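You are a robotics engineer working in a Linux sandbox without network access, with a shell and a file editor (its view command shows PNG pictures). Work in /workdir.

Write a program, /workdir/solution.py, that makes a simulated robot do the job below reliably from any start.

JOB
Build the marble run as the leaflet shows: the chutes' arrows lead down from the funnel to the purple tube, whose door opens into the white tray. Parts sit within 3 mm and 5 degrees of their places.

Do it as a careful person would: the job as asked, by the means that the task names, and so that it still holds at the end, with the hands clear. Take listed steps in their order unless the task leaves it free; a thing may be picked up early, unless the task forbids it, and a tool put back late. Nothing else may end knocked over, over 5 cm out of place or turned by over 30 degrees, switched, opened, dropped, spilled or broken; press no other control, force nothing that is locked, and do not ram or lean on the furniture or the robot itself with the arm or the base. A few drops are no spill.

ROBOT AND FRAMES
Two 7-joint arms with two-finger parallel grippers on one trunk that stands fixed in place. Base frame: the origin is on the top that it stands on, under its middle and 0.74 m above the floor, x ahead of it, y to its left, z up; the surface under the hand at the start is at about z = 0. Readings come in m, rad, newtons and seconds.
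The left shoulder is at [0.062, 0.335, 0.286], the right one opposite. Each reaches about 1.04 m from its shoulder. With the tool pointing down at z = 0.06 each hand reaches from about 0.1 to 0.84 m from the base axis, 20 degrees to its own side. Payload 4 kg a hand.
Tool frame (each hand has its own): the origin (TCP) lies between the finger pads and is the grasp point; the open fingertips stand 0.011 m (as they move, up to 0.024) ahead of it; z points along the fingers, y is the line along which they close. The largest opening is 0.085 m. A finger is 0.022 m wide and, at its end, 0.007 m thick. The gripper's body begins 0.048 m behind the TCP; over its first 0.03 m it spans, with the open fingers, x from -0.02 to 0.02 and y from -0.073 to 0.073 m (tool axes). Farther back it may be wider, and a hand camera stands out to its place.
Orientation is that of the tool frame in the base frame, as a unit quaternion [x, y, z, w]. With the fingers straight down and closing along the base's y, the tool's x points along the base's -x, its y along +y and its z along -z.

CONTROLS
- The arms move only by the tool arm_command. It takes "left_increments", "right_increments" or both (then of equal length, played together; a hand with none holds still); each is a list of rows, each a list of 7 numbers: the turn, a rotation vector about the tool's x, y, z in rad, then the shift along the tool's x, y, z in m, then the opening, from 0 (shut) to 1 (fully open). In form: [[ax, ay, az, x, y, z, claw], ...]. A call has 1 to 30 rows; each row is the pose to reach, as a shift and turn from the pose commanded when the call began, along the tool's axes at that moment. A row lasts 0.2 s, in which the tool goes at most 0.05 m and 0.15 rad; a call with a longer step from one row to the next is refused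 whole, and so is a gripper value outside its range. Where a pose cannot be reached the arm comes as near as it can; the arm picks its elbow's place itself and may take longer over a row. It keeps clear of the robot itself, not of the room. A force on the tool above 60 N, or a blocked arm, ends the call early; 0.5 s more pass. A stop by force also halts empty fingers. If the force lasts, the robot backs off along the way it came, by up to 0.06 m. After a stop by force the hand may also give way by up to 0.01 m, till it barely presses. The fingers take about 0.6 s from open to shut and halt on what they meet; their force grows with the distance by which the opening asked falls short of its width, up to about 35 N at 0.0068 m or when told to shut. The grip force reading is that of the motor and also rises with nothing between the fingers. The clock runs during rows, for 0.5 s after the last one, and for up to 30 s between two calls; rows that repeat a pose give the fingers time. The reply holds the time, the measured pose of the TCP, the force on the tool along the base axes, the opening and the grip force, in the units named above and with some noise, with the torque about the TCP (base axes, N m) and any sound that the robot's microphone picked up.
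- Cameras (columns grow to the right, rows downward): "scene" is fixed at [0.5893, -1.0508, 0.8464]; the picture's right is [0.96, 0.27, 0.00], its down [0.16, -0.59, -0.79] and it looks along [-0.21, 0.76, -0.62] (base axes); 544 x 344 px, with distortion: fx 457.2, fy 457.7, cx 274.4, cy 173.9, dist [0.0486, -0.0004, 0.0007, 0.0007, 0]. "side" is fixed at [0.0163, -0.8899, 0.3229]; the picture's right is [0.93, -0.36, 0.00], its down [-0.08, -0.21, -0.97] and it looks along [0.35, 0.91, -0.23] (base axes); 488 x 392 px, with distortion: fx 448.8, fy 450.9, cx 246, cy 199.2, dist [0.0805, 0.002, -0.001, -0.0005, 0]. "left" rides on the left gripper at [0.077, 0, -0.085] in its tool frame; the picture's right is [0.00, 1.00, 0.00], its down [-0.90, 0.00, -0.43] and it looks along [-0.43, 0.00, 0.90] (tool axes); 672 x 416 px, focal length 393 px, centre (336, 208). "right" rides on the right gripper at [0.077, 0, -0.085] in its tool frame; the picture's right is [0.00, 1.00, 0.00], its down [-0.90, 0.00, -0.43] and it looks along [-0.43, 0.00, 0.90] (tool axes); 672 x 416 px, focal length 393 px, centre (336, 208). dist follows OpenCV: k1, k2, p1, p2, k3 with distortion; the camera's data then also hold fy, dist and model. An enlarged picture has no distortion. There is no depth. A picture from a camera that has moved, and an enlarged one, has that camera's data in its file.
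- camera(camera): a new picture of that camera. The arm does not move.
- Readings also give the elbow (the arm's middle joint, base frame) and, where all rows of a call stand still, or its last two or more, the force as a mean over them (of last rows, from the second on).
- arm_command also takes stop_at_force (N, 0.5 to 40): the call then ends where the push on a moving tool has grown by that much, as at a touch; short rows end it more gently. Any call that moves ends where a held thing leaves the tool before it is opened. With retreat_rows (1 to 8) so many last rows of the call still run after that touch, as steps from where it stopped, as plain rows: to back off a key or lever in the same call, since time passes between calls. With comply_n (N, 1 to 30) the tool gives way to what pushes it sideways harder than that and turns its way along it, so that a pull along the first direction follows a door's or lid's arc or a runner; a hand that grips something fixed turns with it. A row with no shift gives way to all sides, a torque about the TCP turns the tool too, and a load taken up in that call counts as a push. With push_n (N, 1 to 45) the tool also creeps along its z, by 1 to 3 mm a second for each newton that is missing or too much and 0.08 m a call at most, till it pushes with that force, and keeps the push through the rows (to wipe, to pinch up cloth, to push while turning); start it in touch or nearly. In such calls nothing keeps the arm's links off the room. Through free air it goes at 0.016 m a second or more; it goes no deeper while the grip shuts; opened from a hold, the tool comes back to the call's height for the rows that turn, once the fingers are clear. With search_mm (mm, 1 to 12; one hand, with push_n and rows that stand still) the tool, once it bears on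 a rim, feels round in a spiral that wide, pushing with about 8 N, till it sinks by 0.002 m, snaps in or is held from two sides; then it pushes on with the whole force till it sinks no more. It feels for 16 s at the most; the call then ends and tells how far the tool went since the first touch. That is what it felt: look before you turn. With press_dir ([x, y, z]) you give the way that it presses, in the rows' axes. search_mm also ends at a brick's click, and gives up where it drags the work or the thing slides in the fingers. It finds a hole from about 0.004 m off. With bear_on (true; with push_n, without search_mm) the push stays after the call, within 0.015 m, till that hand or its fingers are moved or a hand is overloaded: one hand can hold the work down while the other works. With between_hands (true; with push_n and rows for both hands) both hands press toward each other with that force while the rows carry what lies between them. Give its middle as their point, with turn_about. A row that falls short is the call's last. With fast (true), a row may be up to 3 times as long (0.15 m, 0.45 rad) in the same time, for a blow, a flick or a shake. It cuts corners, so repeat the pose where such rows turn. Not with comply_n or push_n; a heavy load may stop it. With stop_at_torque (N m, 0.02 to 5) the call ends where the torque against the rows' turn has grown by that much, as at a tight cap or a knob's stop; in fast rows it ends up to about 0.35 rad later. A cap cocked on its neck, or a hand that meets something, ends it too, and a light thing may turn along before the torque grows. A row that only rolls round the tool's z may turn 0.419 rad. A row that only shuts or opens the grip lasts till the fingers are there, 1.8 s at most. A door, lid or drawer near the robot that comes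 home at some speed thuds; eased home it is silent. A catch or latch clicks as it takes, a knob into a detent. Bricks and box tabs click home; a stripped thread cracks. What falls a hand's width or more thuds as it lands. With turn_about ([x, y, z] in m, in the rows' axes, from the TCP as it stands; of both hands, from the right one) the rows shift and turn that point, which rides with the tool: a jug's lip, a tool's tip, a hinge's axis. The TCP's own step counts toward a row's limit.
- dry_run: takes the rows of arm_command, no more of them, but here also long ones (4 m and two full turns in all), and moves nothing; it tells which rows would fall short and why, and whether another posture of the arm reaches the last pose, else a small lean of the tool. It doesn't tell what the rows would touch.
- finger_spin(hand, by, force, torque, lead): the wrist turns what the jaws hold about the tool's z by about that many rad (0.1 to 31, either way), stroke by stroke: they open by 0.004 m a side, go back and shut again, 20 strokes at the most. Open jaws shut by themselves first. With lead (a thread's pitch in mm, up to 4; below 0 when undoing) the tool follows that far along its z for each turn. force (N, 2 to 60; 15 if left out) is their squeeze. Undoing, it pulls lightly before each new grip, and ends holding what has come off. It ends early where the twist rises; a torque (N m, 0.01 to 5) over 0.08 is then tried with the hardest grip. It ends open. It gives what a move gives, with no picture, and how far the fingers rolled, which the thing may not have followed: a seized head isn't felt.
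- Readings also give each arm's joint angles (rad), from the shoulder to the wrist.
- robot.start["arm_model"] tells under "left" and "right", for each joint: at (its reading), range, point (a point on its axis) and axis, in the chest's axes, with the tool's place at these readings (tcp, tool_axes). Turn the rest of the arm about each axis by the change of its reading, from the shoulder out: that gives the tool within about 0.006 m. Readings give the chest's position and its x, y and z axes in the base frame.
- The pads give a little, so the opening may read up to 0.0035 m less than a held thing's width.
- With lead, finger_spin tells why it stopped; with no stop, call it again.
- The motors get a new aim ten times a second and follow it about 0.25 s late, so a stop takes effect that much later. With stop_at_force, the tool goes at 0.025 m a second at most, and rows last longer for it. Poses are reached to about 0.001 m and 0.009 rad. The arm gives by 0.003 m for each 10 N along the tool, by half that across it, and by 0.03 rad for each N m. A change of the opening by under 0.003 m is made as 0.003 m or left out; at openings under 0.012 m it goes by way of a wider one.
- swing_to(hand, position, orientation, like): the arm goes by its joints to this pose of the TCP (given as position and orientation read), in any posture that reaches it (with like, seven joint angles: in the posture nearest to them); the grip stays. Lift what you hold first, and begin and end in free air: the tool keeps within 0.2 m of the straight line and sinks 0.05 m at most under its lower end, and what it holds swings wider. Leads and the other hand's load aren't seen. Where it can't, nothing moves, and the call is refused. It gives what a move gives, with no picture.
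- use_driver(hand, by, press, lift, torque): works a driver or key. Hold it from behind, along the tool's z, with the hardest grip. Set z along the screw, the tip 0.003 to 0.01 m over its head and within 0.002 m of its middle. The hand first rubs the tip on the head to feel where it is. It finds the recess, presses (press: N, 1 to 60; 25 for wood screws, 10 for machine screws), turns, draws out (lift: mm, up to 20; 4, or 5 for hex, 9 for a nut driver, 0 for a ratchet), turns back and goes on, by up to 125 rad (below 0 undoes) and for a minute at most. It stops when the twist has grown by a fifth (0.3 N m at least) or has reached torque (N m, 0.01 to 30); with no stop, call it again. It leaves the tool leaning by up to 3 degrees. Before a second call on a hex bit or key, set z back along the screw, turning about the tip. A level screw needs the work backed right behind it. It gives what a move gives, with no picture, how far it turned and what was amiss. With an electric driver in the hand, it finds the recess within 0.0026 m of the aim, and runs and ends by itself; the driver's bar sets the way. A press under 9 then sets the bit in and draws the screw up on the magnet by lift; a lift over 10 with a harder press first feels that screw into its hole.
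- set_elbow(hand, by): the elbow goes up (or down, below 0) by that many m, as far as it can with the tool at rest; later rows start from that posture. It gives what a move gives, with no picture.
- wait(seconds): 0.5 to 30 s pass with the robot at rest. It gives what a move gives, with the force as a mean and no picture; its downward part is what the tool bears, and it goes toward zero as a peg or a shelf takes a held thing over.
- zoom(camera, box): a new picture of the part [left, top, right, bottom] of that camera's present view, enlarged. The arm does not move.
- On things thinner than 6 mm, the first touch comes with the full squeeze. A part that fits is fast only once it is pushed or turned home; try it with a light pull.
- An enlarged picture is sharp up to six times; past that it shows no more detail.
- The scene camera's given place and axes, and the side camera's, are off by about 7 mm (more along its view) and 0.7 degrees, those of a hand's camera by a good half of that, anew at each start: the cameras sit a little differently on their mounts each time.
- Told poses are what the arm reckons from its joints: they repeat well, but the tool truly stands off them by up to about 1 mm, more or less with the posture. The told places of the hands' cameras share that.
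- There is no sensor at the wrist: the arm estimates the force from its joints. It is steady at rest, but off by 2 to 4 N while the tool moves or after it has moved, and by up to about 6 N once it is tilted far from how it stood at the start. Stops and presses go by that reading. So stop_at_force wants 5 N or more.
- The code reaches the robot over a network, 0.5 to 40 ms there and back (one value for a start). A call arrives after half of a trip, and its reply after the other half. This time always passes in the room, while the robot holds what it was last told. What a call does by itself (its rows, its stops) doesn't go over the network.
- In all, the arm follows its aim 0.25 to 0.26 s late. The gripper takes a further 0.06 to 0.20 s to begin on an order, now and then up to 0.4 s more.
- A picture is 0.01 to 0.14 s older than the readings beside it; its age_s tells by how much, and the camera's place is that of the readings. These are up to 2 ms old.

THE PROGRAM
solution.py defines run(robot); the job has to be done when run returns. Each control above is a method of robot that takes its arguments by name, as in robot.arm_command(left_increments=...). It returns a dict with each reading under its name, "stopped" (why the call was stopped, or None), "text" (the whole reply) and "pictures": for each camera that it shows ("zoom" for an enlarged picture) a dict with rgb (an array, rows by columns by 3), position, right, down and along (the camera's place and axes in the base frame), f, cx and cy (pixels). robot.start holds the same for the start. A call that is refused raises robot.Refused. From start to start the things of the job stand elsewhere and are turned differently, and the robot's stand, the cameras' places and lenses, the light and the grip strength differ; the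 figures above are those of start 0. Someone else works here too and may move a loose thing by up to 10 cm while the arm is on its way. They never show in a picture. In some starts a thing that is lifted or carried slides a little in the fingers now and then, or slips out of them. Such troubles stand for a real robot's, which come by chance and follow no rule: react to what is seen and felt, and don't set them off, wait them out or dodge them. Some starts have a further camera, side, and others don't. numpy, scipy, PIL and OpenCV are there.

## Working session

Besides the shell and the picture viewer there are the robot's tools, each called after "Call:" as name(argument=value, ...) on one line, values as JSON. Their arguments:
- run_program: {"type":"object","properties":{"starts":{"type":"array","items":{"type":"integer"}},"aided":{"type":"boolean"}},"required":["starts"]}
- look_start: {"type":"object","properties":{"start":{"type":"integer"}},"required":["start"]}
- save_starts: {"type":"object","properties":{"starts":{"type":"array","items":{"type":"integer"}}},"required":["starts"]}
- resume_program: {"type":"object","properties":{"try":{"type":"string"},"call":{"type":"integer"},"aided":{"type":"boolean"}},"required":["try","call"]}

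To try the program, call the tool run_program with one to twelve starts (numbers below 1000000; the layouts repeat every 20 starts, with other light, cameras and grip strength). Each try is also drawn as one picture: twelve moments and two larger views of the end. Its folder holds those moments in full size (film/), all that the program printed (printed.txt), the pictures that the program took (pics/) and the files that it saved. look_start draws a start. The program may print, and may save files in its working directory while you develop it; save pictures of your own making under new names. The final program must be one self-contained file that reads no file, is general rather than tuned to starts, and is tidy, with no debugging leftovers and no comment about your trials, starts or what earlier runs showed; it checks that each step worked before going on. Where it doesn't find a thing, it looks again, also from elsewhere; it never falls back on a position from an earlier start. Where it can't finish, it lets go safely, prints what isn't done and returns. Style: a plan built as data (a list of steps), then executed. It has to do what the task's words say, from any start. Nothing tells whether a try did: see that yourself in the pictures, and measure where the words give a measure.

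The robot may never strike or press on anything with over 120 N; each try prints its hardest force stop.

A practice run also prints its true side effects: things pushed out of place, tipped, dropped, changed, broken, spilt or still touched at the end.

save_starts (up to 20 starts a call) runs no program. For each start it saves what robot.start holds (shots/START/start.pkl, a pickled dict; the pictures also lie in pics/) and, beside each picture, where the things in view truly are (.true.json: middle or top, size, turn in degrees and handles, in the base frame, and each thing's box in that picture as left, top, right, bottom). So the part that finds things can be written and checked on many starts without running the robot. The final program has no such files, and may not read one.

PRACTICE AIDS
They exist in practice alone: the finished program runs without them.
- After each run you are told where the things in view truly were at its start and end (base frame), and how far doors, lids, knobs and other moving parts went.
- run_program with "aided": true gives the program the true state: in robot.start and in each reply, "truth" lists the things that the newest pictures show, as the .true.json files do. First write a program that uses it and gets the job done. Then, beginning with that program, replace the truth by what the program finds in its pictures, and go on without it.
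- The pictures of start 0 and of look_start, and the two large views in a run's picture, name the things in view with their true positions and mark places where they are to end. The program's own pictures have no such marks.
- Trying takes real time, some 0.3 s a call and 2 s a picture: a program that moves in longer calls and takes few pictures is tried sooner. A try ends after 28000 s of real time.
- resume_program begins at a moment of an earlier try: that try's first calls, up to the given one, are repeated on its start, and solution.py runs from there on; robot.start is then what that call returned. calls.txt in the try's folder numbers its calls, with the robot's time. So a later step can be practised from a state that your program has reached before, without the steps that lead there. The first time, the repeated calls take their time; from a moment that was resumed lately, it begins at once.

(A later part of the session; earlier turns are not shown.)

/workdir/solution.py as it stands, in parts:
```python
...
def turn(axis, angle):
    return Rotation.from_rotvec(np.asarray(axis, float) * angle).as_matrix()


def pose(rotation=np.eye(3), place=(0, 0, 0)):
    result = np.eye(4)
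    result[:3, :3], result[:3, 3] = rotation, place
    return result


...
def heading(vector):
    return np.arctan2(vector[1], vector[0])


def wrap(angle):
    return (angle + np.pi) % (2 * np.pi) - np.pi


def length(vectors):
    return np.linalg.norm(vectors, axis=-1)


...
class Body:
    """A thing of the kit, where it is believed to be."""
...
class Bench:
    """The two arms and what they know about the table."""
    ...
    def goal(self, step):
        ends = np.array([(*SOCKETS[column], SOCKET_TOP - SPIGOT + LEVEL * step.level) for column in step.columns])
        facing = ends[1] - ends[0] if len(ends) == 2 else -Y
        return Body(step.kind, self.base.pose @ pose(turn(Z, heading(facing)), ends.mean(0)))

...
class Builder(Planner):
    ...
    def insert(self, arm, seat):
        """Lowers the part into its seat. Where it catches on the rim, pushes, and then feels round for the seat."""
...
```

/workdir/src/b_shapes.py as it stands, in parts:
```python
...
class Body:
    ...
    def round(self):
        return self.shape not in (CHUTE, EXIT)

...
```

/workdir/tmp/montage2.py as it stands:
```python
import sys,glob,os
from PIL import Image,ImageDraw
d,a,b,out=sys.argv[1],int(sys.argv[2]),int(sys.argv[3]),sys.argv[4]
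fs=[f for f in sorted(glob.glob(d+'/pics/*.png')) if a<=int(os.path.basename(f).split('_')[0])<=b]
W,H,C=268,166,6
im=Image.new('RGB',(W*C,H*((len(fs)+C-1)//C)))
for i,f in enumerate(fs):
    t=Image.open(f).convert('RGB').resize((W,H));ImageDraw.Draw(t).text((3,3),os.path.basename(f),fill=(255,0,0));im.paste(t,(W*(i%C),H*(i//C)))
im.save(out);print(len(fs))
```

```bash
cd /workdir && cat > tmp/measure.py <<'E'
import numpy as np,sys
sys.path.insert(0,'/workdir')
import solution as S
# mm, from the "truly, at the end" lists: base x y yaw | purple | 5 yellow | green | blue | orange | red | funnel | 2 roofs
D="""
2000 354 -13 -96|329 -10 40 174|418 -75 76|430 35 40|419 -75 40|429 34 148|329 -11 112|379 12 76 -156|424 -20 112 84|373 -43 148 -36|378 12 184 -156|428 34 217|328 -10 217|418 -75 181
2001 387 -61 -85|362 -63 40 -175|462 -110 76|362 -64 112|453 -1 148|452 0 40|462 -110 40|407 -32 76 -145|457 -56 112 95|412 -87 148 -25|408 -32 184 -145|453 -1 217|363 -63 217|462 -111 181
2002 374 -128 -88|349 -129 40 -178|446 -181 76|442 -71 40|349 -129 112|446 -181 40|442 -71 148|396 -100 76 -148|444 -126 112 92|398 -155 148 -28|396 -101 184 -148|442 -71 217|446 -181 181|349 -130 217
2003 403 73 -85|378 71 40 -176|477 24 40|469 133 148|378 71 112|477 24 76|469 133 40|424 102 76 -145|473 79 112 94|428 48 148 -26|424 102 184 -146|469 133 217|477 24 181|378 72 217
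2004 258 -20 -90|233 -20 40 -180|329 -75 40|329 -75 76|329 35 148|234 -20 112|328 35 40|281 8 76 -150|329 -20 112 90|282 -47 148 -30|282 8 184 -150|330 35 217|329 -75 181|234 -19 217
2005 286 147 -92|261 148 40 178|262 147 112|359 198 148|359 199 40|354 89 40|355 89 76|310 173 76 -152|357 143 112 88|308 118 148 -33|310 173 184 -153|359 198 217|354 88 181|261 148 217
2006 260 201 93|285 202 40 2|193 142 40|187 252 40|187 252 76|194 142 148|286 202 112|239 172 76 33|191 197 112 -87|237 227 148 153|240 172 184 33|193 142 217|188 252 181|286 202 217
2007 387 -16 -90|362 -16 40 179|457 -71 76|362 -16 112|457 -71 40|457 39 148|457 39 40|410 12 76 -150|457 -16 112 90|410 -44 148 -30|410 11 184 -150|457 39 217|362 -16 217|457 -71 181
2008 314 25 178|315 50 40 89|314 50 112|367 -46 148|257 -43 40|257 -44 76|367 -47 40|341 2 76 118|312 -45 112 -1|286 3 148 -121|341 2 184 119|367 -47 217|257 -44 181|315 50 217
2009 391 -3 137|409 16 40 47|409 15 112|304 -17 40|384 -92 40|304 -16 76|384 -92 148|397 -38 76 77|344 -54 112 -43|356 -1 148 -163|397 -39 184 77|384 -93 217|304 -17 181|409 15 217
2010 403 71 -90|378 71 40 180|378 71 112|473 126 40|473 15 40|473 15 76|474 125 148|426 98 76 -150|473 70 112 90|426 43 148 -30|426 98 184 -150|474 125 217|378 71 217|474 16 181
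2011 358 158 -91|333 158 40 179|427 101 76|429 211 40|430 211 148|427 101 40|333 158 112|381 185 76 -151|428 156 112 89|380 130 148 -31|382 185 184 -151|430 212 217|427 102 181|334 158 217
2012 317 37 -88|292 36 40 -178|385 94 40|292 36 112|389 -16 76|389 -16 40|385 94 148|339 65 76 -148|387 39 112 92|341 10 148 -28|338 65 184 -148|385 95 217|292 36 217|389 -16 181
2013 372 -64 -80|347 -69 40 -170|347 -68 112|450 -106 76|431 2 40|450 -106 40|432 2 148|389 -33 76 -140|441 -52 112 100|399 -88 148 -20|390 -33 184 -140|432 3 217|451 -107 181|348 -68 217
2014 334 -27 172|338 -2 40 82|379 -105 40|339 -2 112|270 -89 76|270 -89 40|380 -104 148|359 -53 76 112|325 -97 112 -8|305 -46 148 -128|359 -53 184 112|379 -104 217|271 -89 181|338 -2 217
2015 325 147 -88|300 146 40 -176|398 95 76|398 95 40|301 146 112|393 205 40|394 205 148|347 175 76 -148|396 150 112 92|350 120 148 -28|347 175 184 -147|393 205 217|398 95 181|301 145 217
2016 328 192 -81|303 188 40 -171|389 257 40|390 257 148|405 148 76|303 188 112|406 149 40|346 222 76 -141|397 202 112 99|355 168 148 -22|347 223 184 -142|390 257 217|304 189 217|406 148 181
2017 358 130 -90|333 130 40 180|428 74 76|429 185 148|428 75 40|333 130 112|428 185 40|381 157 76 -150|428 129 112 89|380 103 148 -31|381 158 184 -151|429 185 217|427 74 181|333 131 217
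2018 350 -25 -92|325 -24 40 178|418 -81 40|421 29 148|324 -23 112|421 29 40|418 -81 76|373 3 76 -151|419 -26 112 88|371 -52 148 -32|372 3 184 -152|420 29 217|417 -81 181|324 -23 217
2019 388 -33 80|413 -37 40 -10|413 -38 112|309 -75 40|310 -75 148|329 33 40|329 33 76|361 -56 76 20|319 -21 112 -100|371 -2 148 140|362 -56 184 20|310 -75 217|329 33 181|414 -38 217
"""
K=["purple tube"]+["yellow tube"]*5+[c+" chute" for c in("green","blue","orange","red")]+["teal funnel"]+["pink roof"]*2
for line in D.strip().split("\n"):
    rows=[list(map(float,r.split())) for r in line.split("|")]
    s,x,y,b=rows[0]
    class B: base=S.Body("wooden base",S.pose(S.turn(S.Z,np.radians(b)),(x/1e3,y/1e3,0)))
    d=a=0
    for step in S.PLAN:
        g=S.Bench.goal(B,step)
        r=min((r for k,r in zip(K,rows[1:]) if k==step.kind),key=lambda r:S.length(g.middle*1e3-r[:3]))
        d=max(d,S.length(g.middle*1e3-r[:3]))
        if len(r)>3:a=max(a,abs(np.degrees(S.wrap(np.radians(r[3])-S.heading(g.pose[:,0])))))
    print(int(s),f"worst {d:.1f} mm {a:.0f} deg")
E
python3 tmp/measure.py; rm -rf __pycache__; md5sum solution.py runs/029_start2000/solution.py runs/030_start2019/solution.py; grep -n -i "open(\|pickle\|truth\|imwrite\|\.save\|debug\|todo" solution.py
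```

```text
2000 worst 1.7 mm 0 deg
2001 worst 1.3 mm 0 deg
2002 worst 1.3 mm 0 deg
2003 worst 1.2 mm 1 deg
2004 worst 1.7 mm 0 deg
2005 worst 1.7 mm 1 deg
2006 worst 1.4 mm 1 deg
2007 worst 0.6 mm 1 deg
2008 worst 1.3 mm 1 deg
2009 worst 1.5 mm 0 deg
2010 worst 1.2 mm 0 deg
2011 worst 1.1 mm 0 deg
2012 worst 0.7 mm 0 deg
2013 worst 1.1 mm 0 deg
2014 worst 1.5 mm 0 deg
2015 worst 1.5 mm 2 deg
2016 worst 1.2 mm 1 deg
2017 worst 1.6 mm 1 deg
2018 worst 2.6 mm 1 deg
2019 worst 1.5 mm 0 deg
8415e1c6f1b2b3be6c4860fc68dfc2a4  solution.py
8415e1c6f1b2b3be6c4860fc68dfc2a4  runs/029_start2000/solution.py
8415e1c6f1b2b3be6c4860fc68dfc2a4  runs/030_start2019/solution.py
```

View /workdir/runs/029_start2004/film.png

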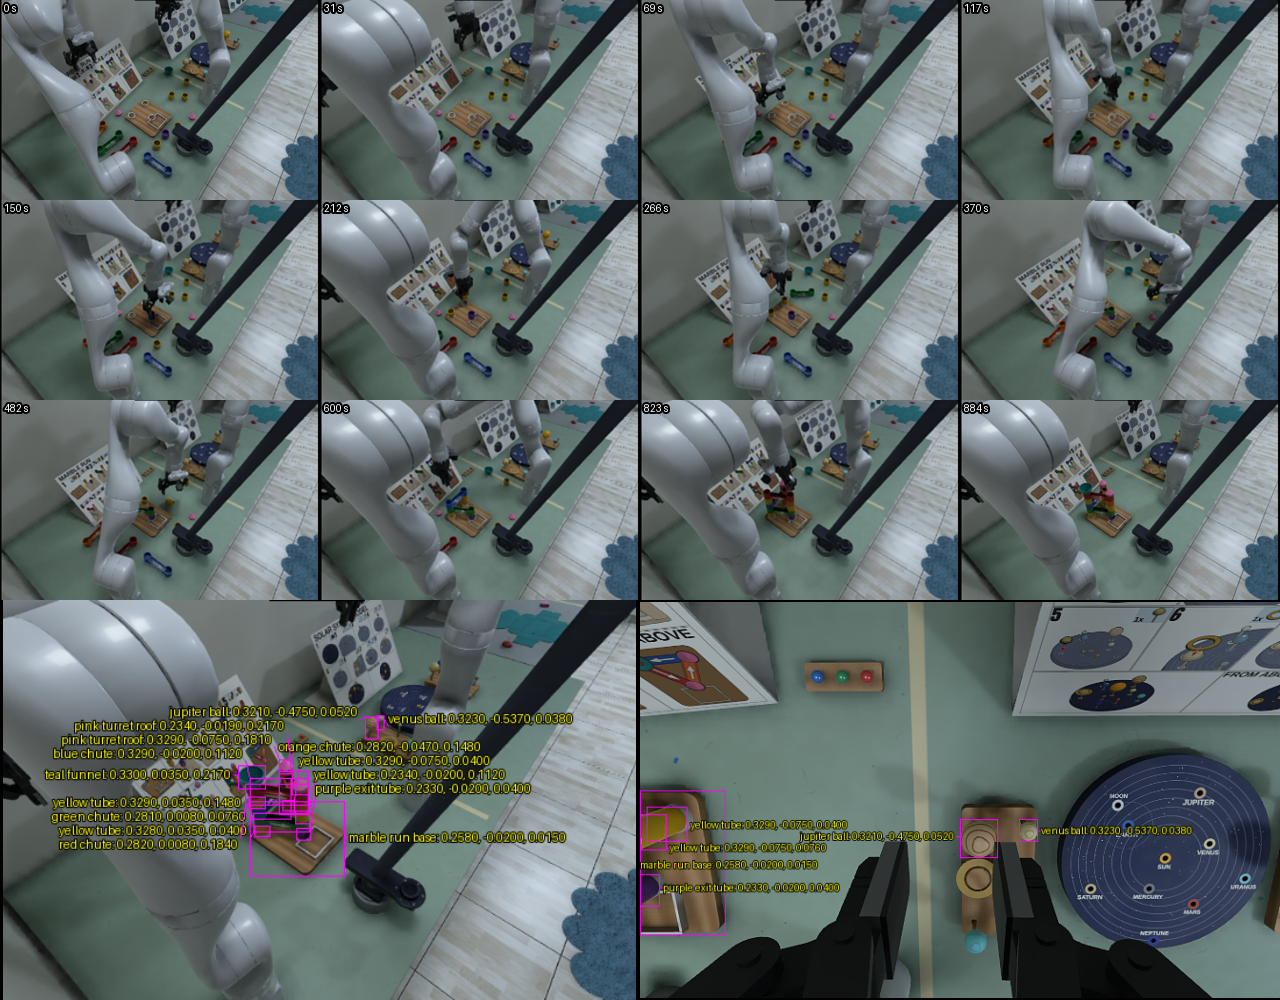

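View /workdir/runs/029_start2009/film.png

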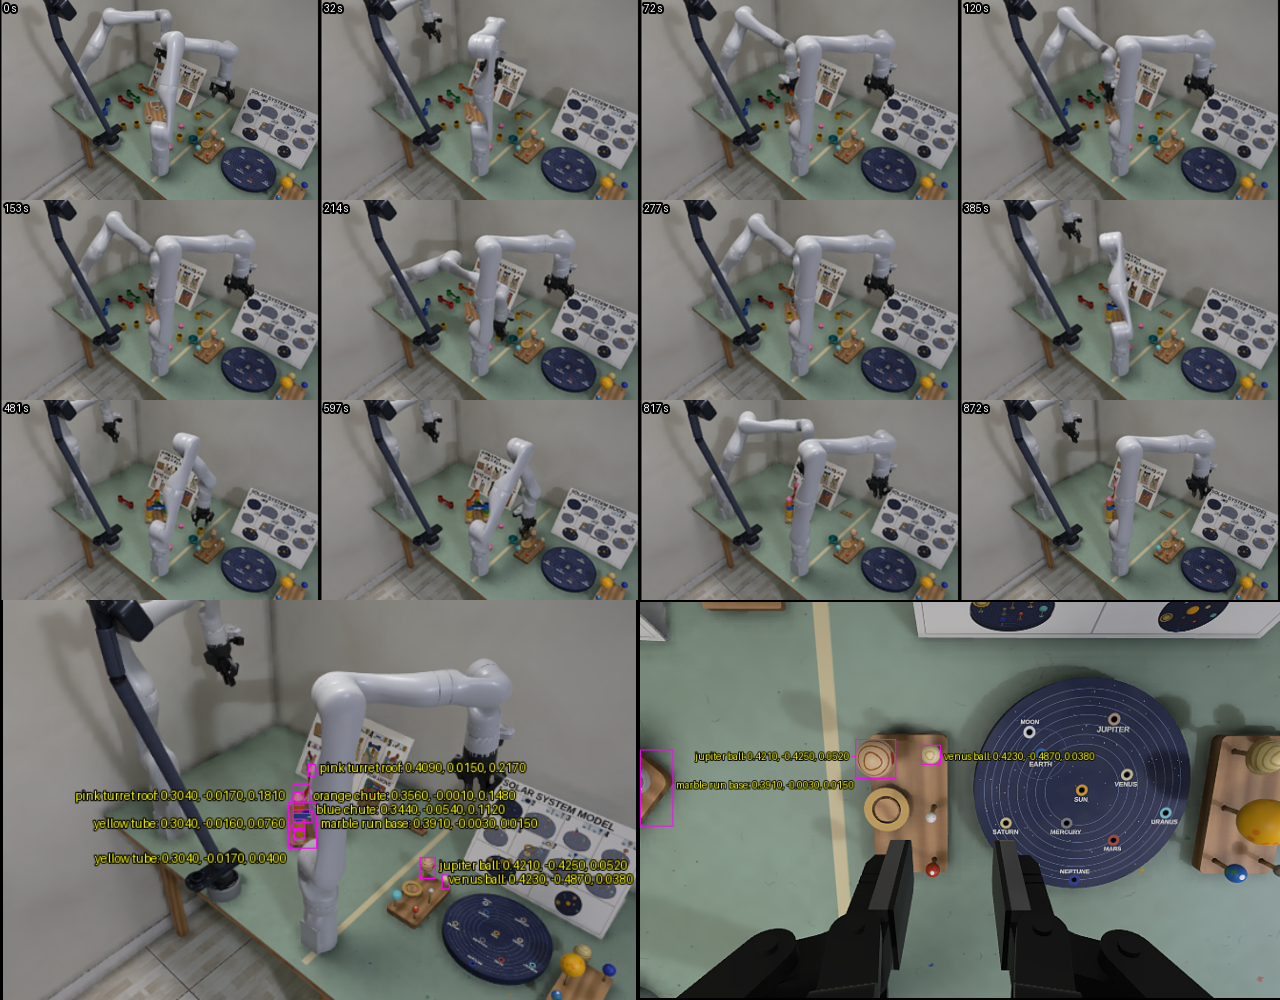

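View /workdir/runs/030_start2019/film.png

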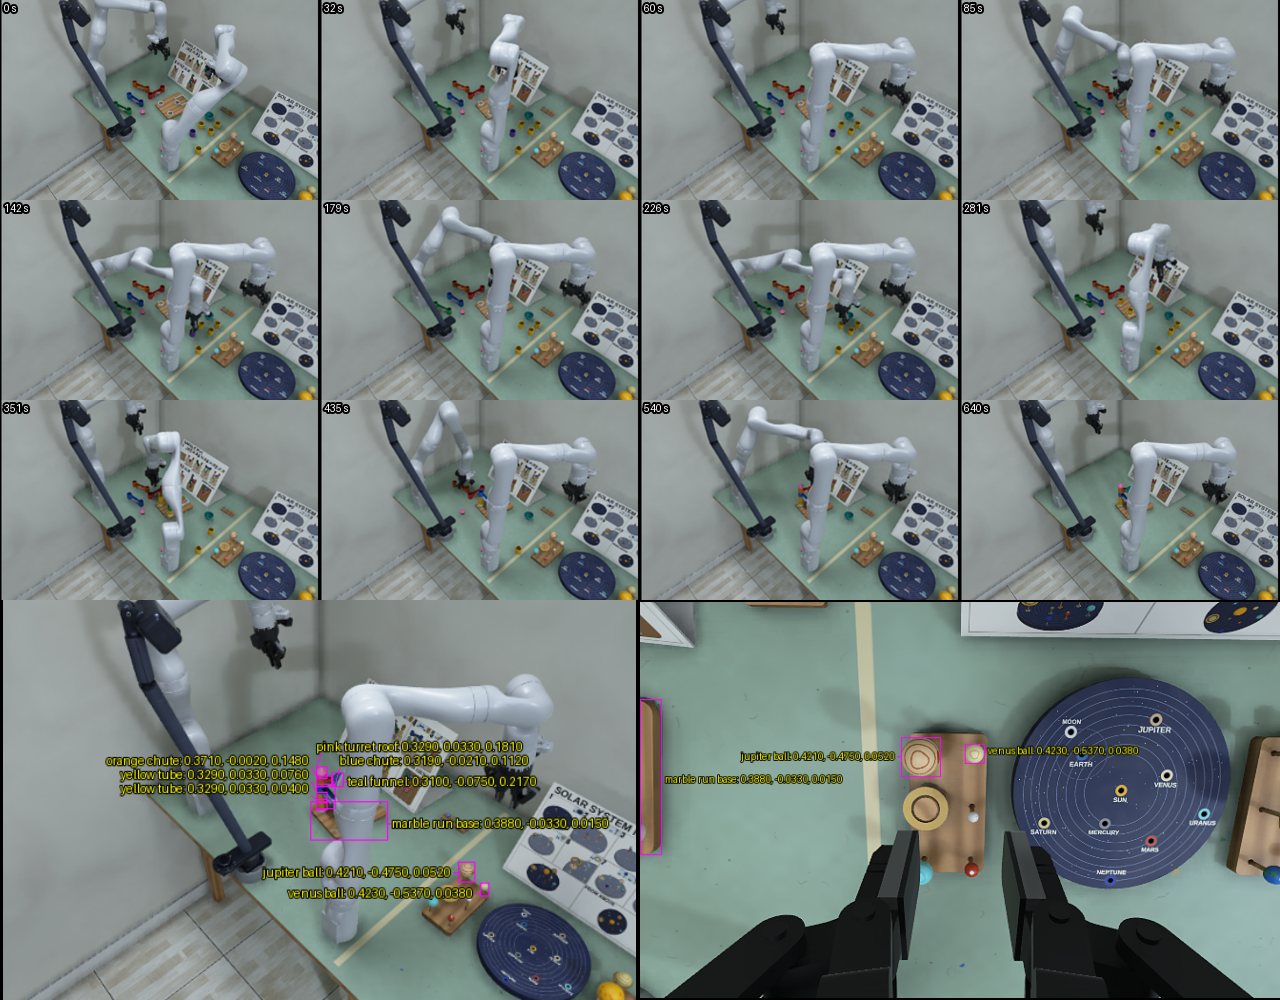

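```bash
cd /workdir && python3 - <<'E'
import glob,re
for d in sorted(glob.glob('runs/029_*')+glob.glob('runs/030_*')):
    rows=[l.split() for l in open(d+'/calls.txt')]
    rows=[r for r in rows if r[3] not in('set_elbow','swing_to')]
    s=''.join(r[3][0] for r in rows)
    t=[float(r[1]) for r in rows]
    print(d[-4:],[(rows[m.start()][0],t[m.start()],[round(t[i]-t[i-1],1) for i in range(m.start()+1,m.end())]) for m in re.finditer(r'ca{6,}',s)])
E
python3 tmp/montage2.py runs/029_start2004 222 330 tmp/m2004.png
```

```text
2000 []
2001 [('84', 165.2, [2.6, 1.9, 1.3, 2.6, 0.7, 1.3, 1.6, 1.3])]
2002 [('65', 139.0, [2.5, 1.8, 1.3, 3.1, 3.1, 1.1])]
2003 []
2004 [('176', 313.3, [2.6, 1.8, 1.7, 1.1, 1.5, 4.6, 2.5])]
2005 []
2006 []
2007 [('170', 298.8, [2.6, 1.8, 1.4, 2.5, 0.7, 1.1, 1.5, 1.5])]
2008 [('68', 135.7, [2.8, 1.6, 1.3, 3.3, 3.2, 2.3])]
2009 [('65', 136.2, [2.7, 1.7, 1.3, 3.1, 2.9, 3.4]), ('284', 480.6, [2.6, 1.6, 1.3, 1.4, 0.7, 1.2, 1.5, 2.5])]
2010 []
2011 [('90', 174.3, [2.7, 1.8, 1.3, 3.2, 2.9, 2.8])]
2012 []
2013 []
2014 [('62', 128.6, [2.6, 1.8, 1.3, 3.2, 2.9, 2.8])]
2015 [('75', 154.9, [2.6, 1.3, 1.4, 3.7, 4.4, 3.0])]
2016 []
2017 []
2018 []
2019 []
27
```

View /workdir/tmp/m2004.png

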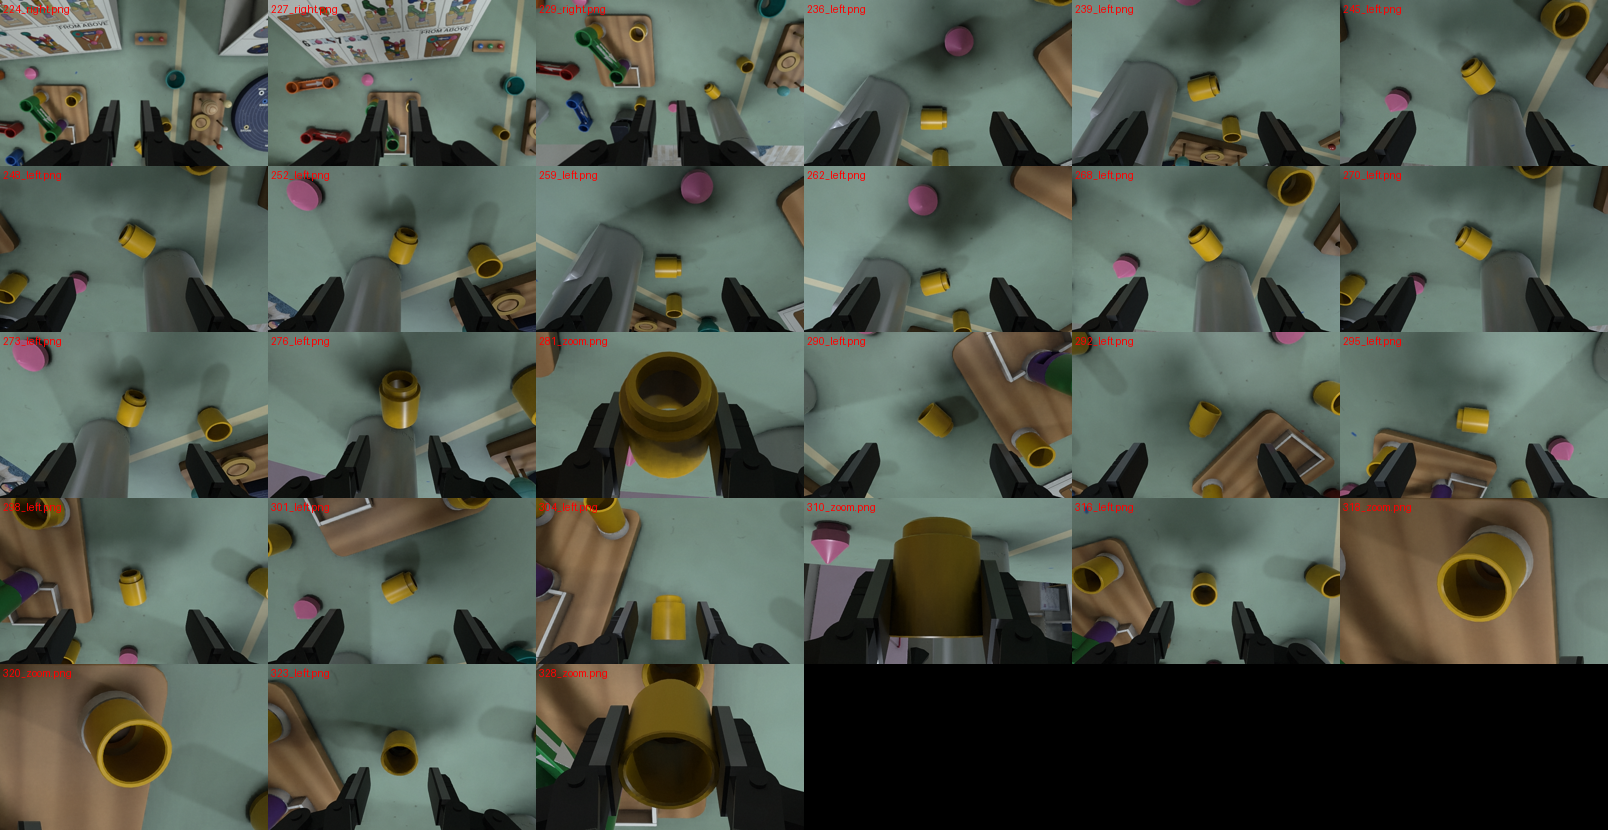

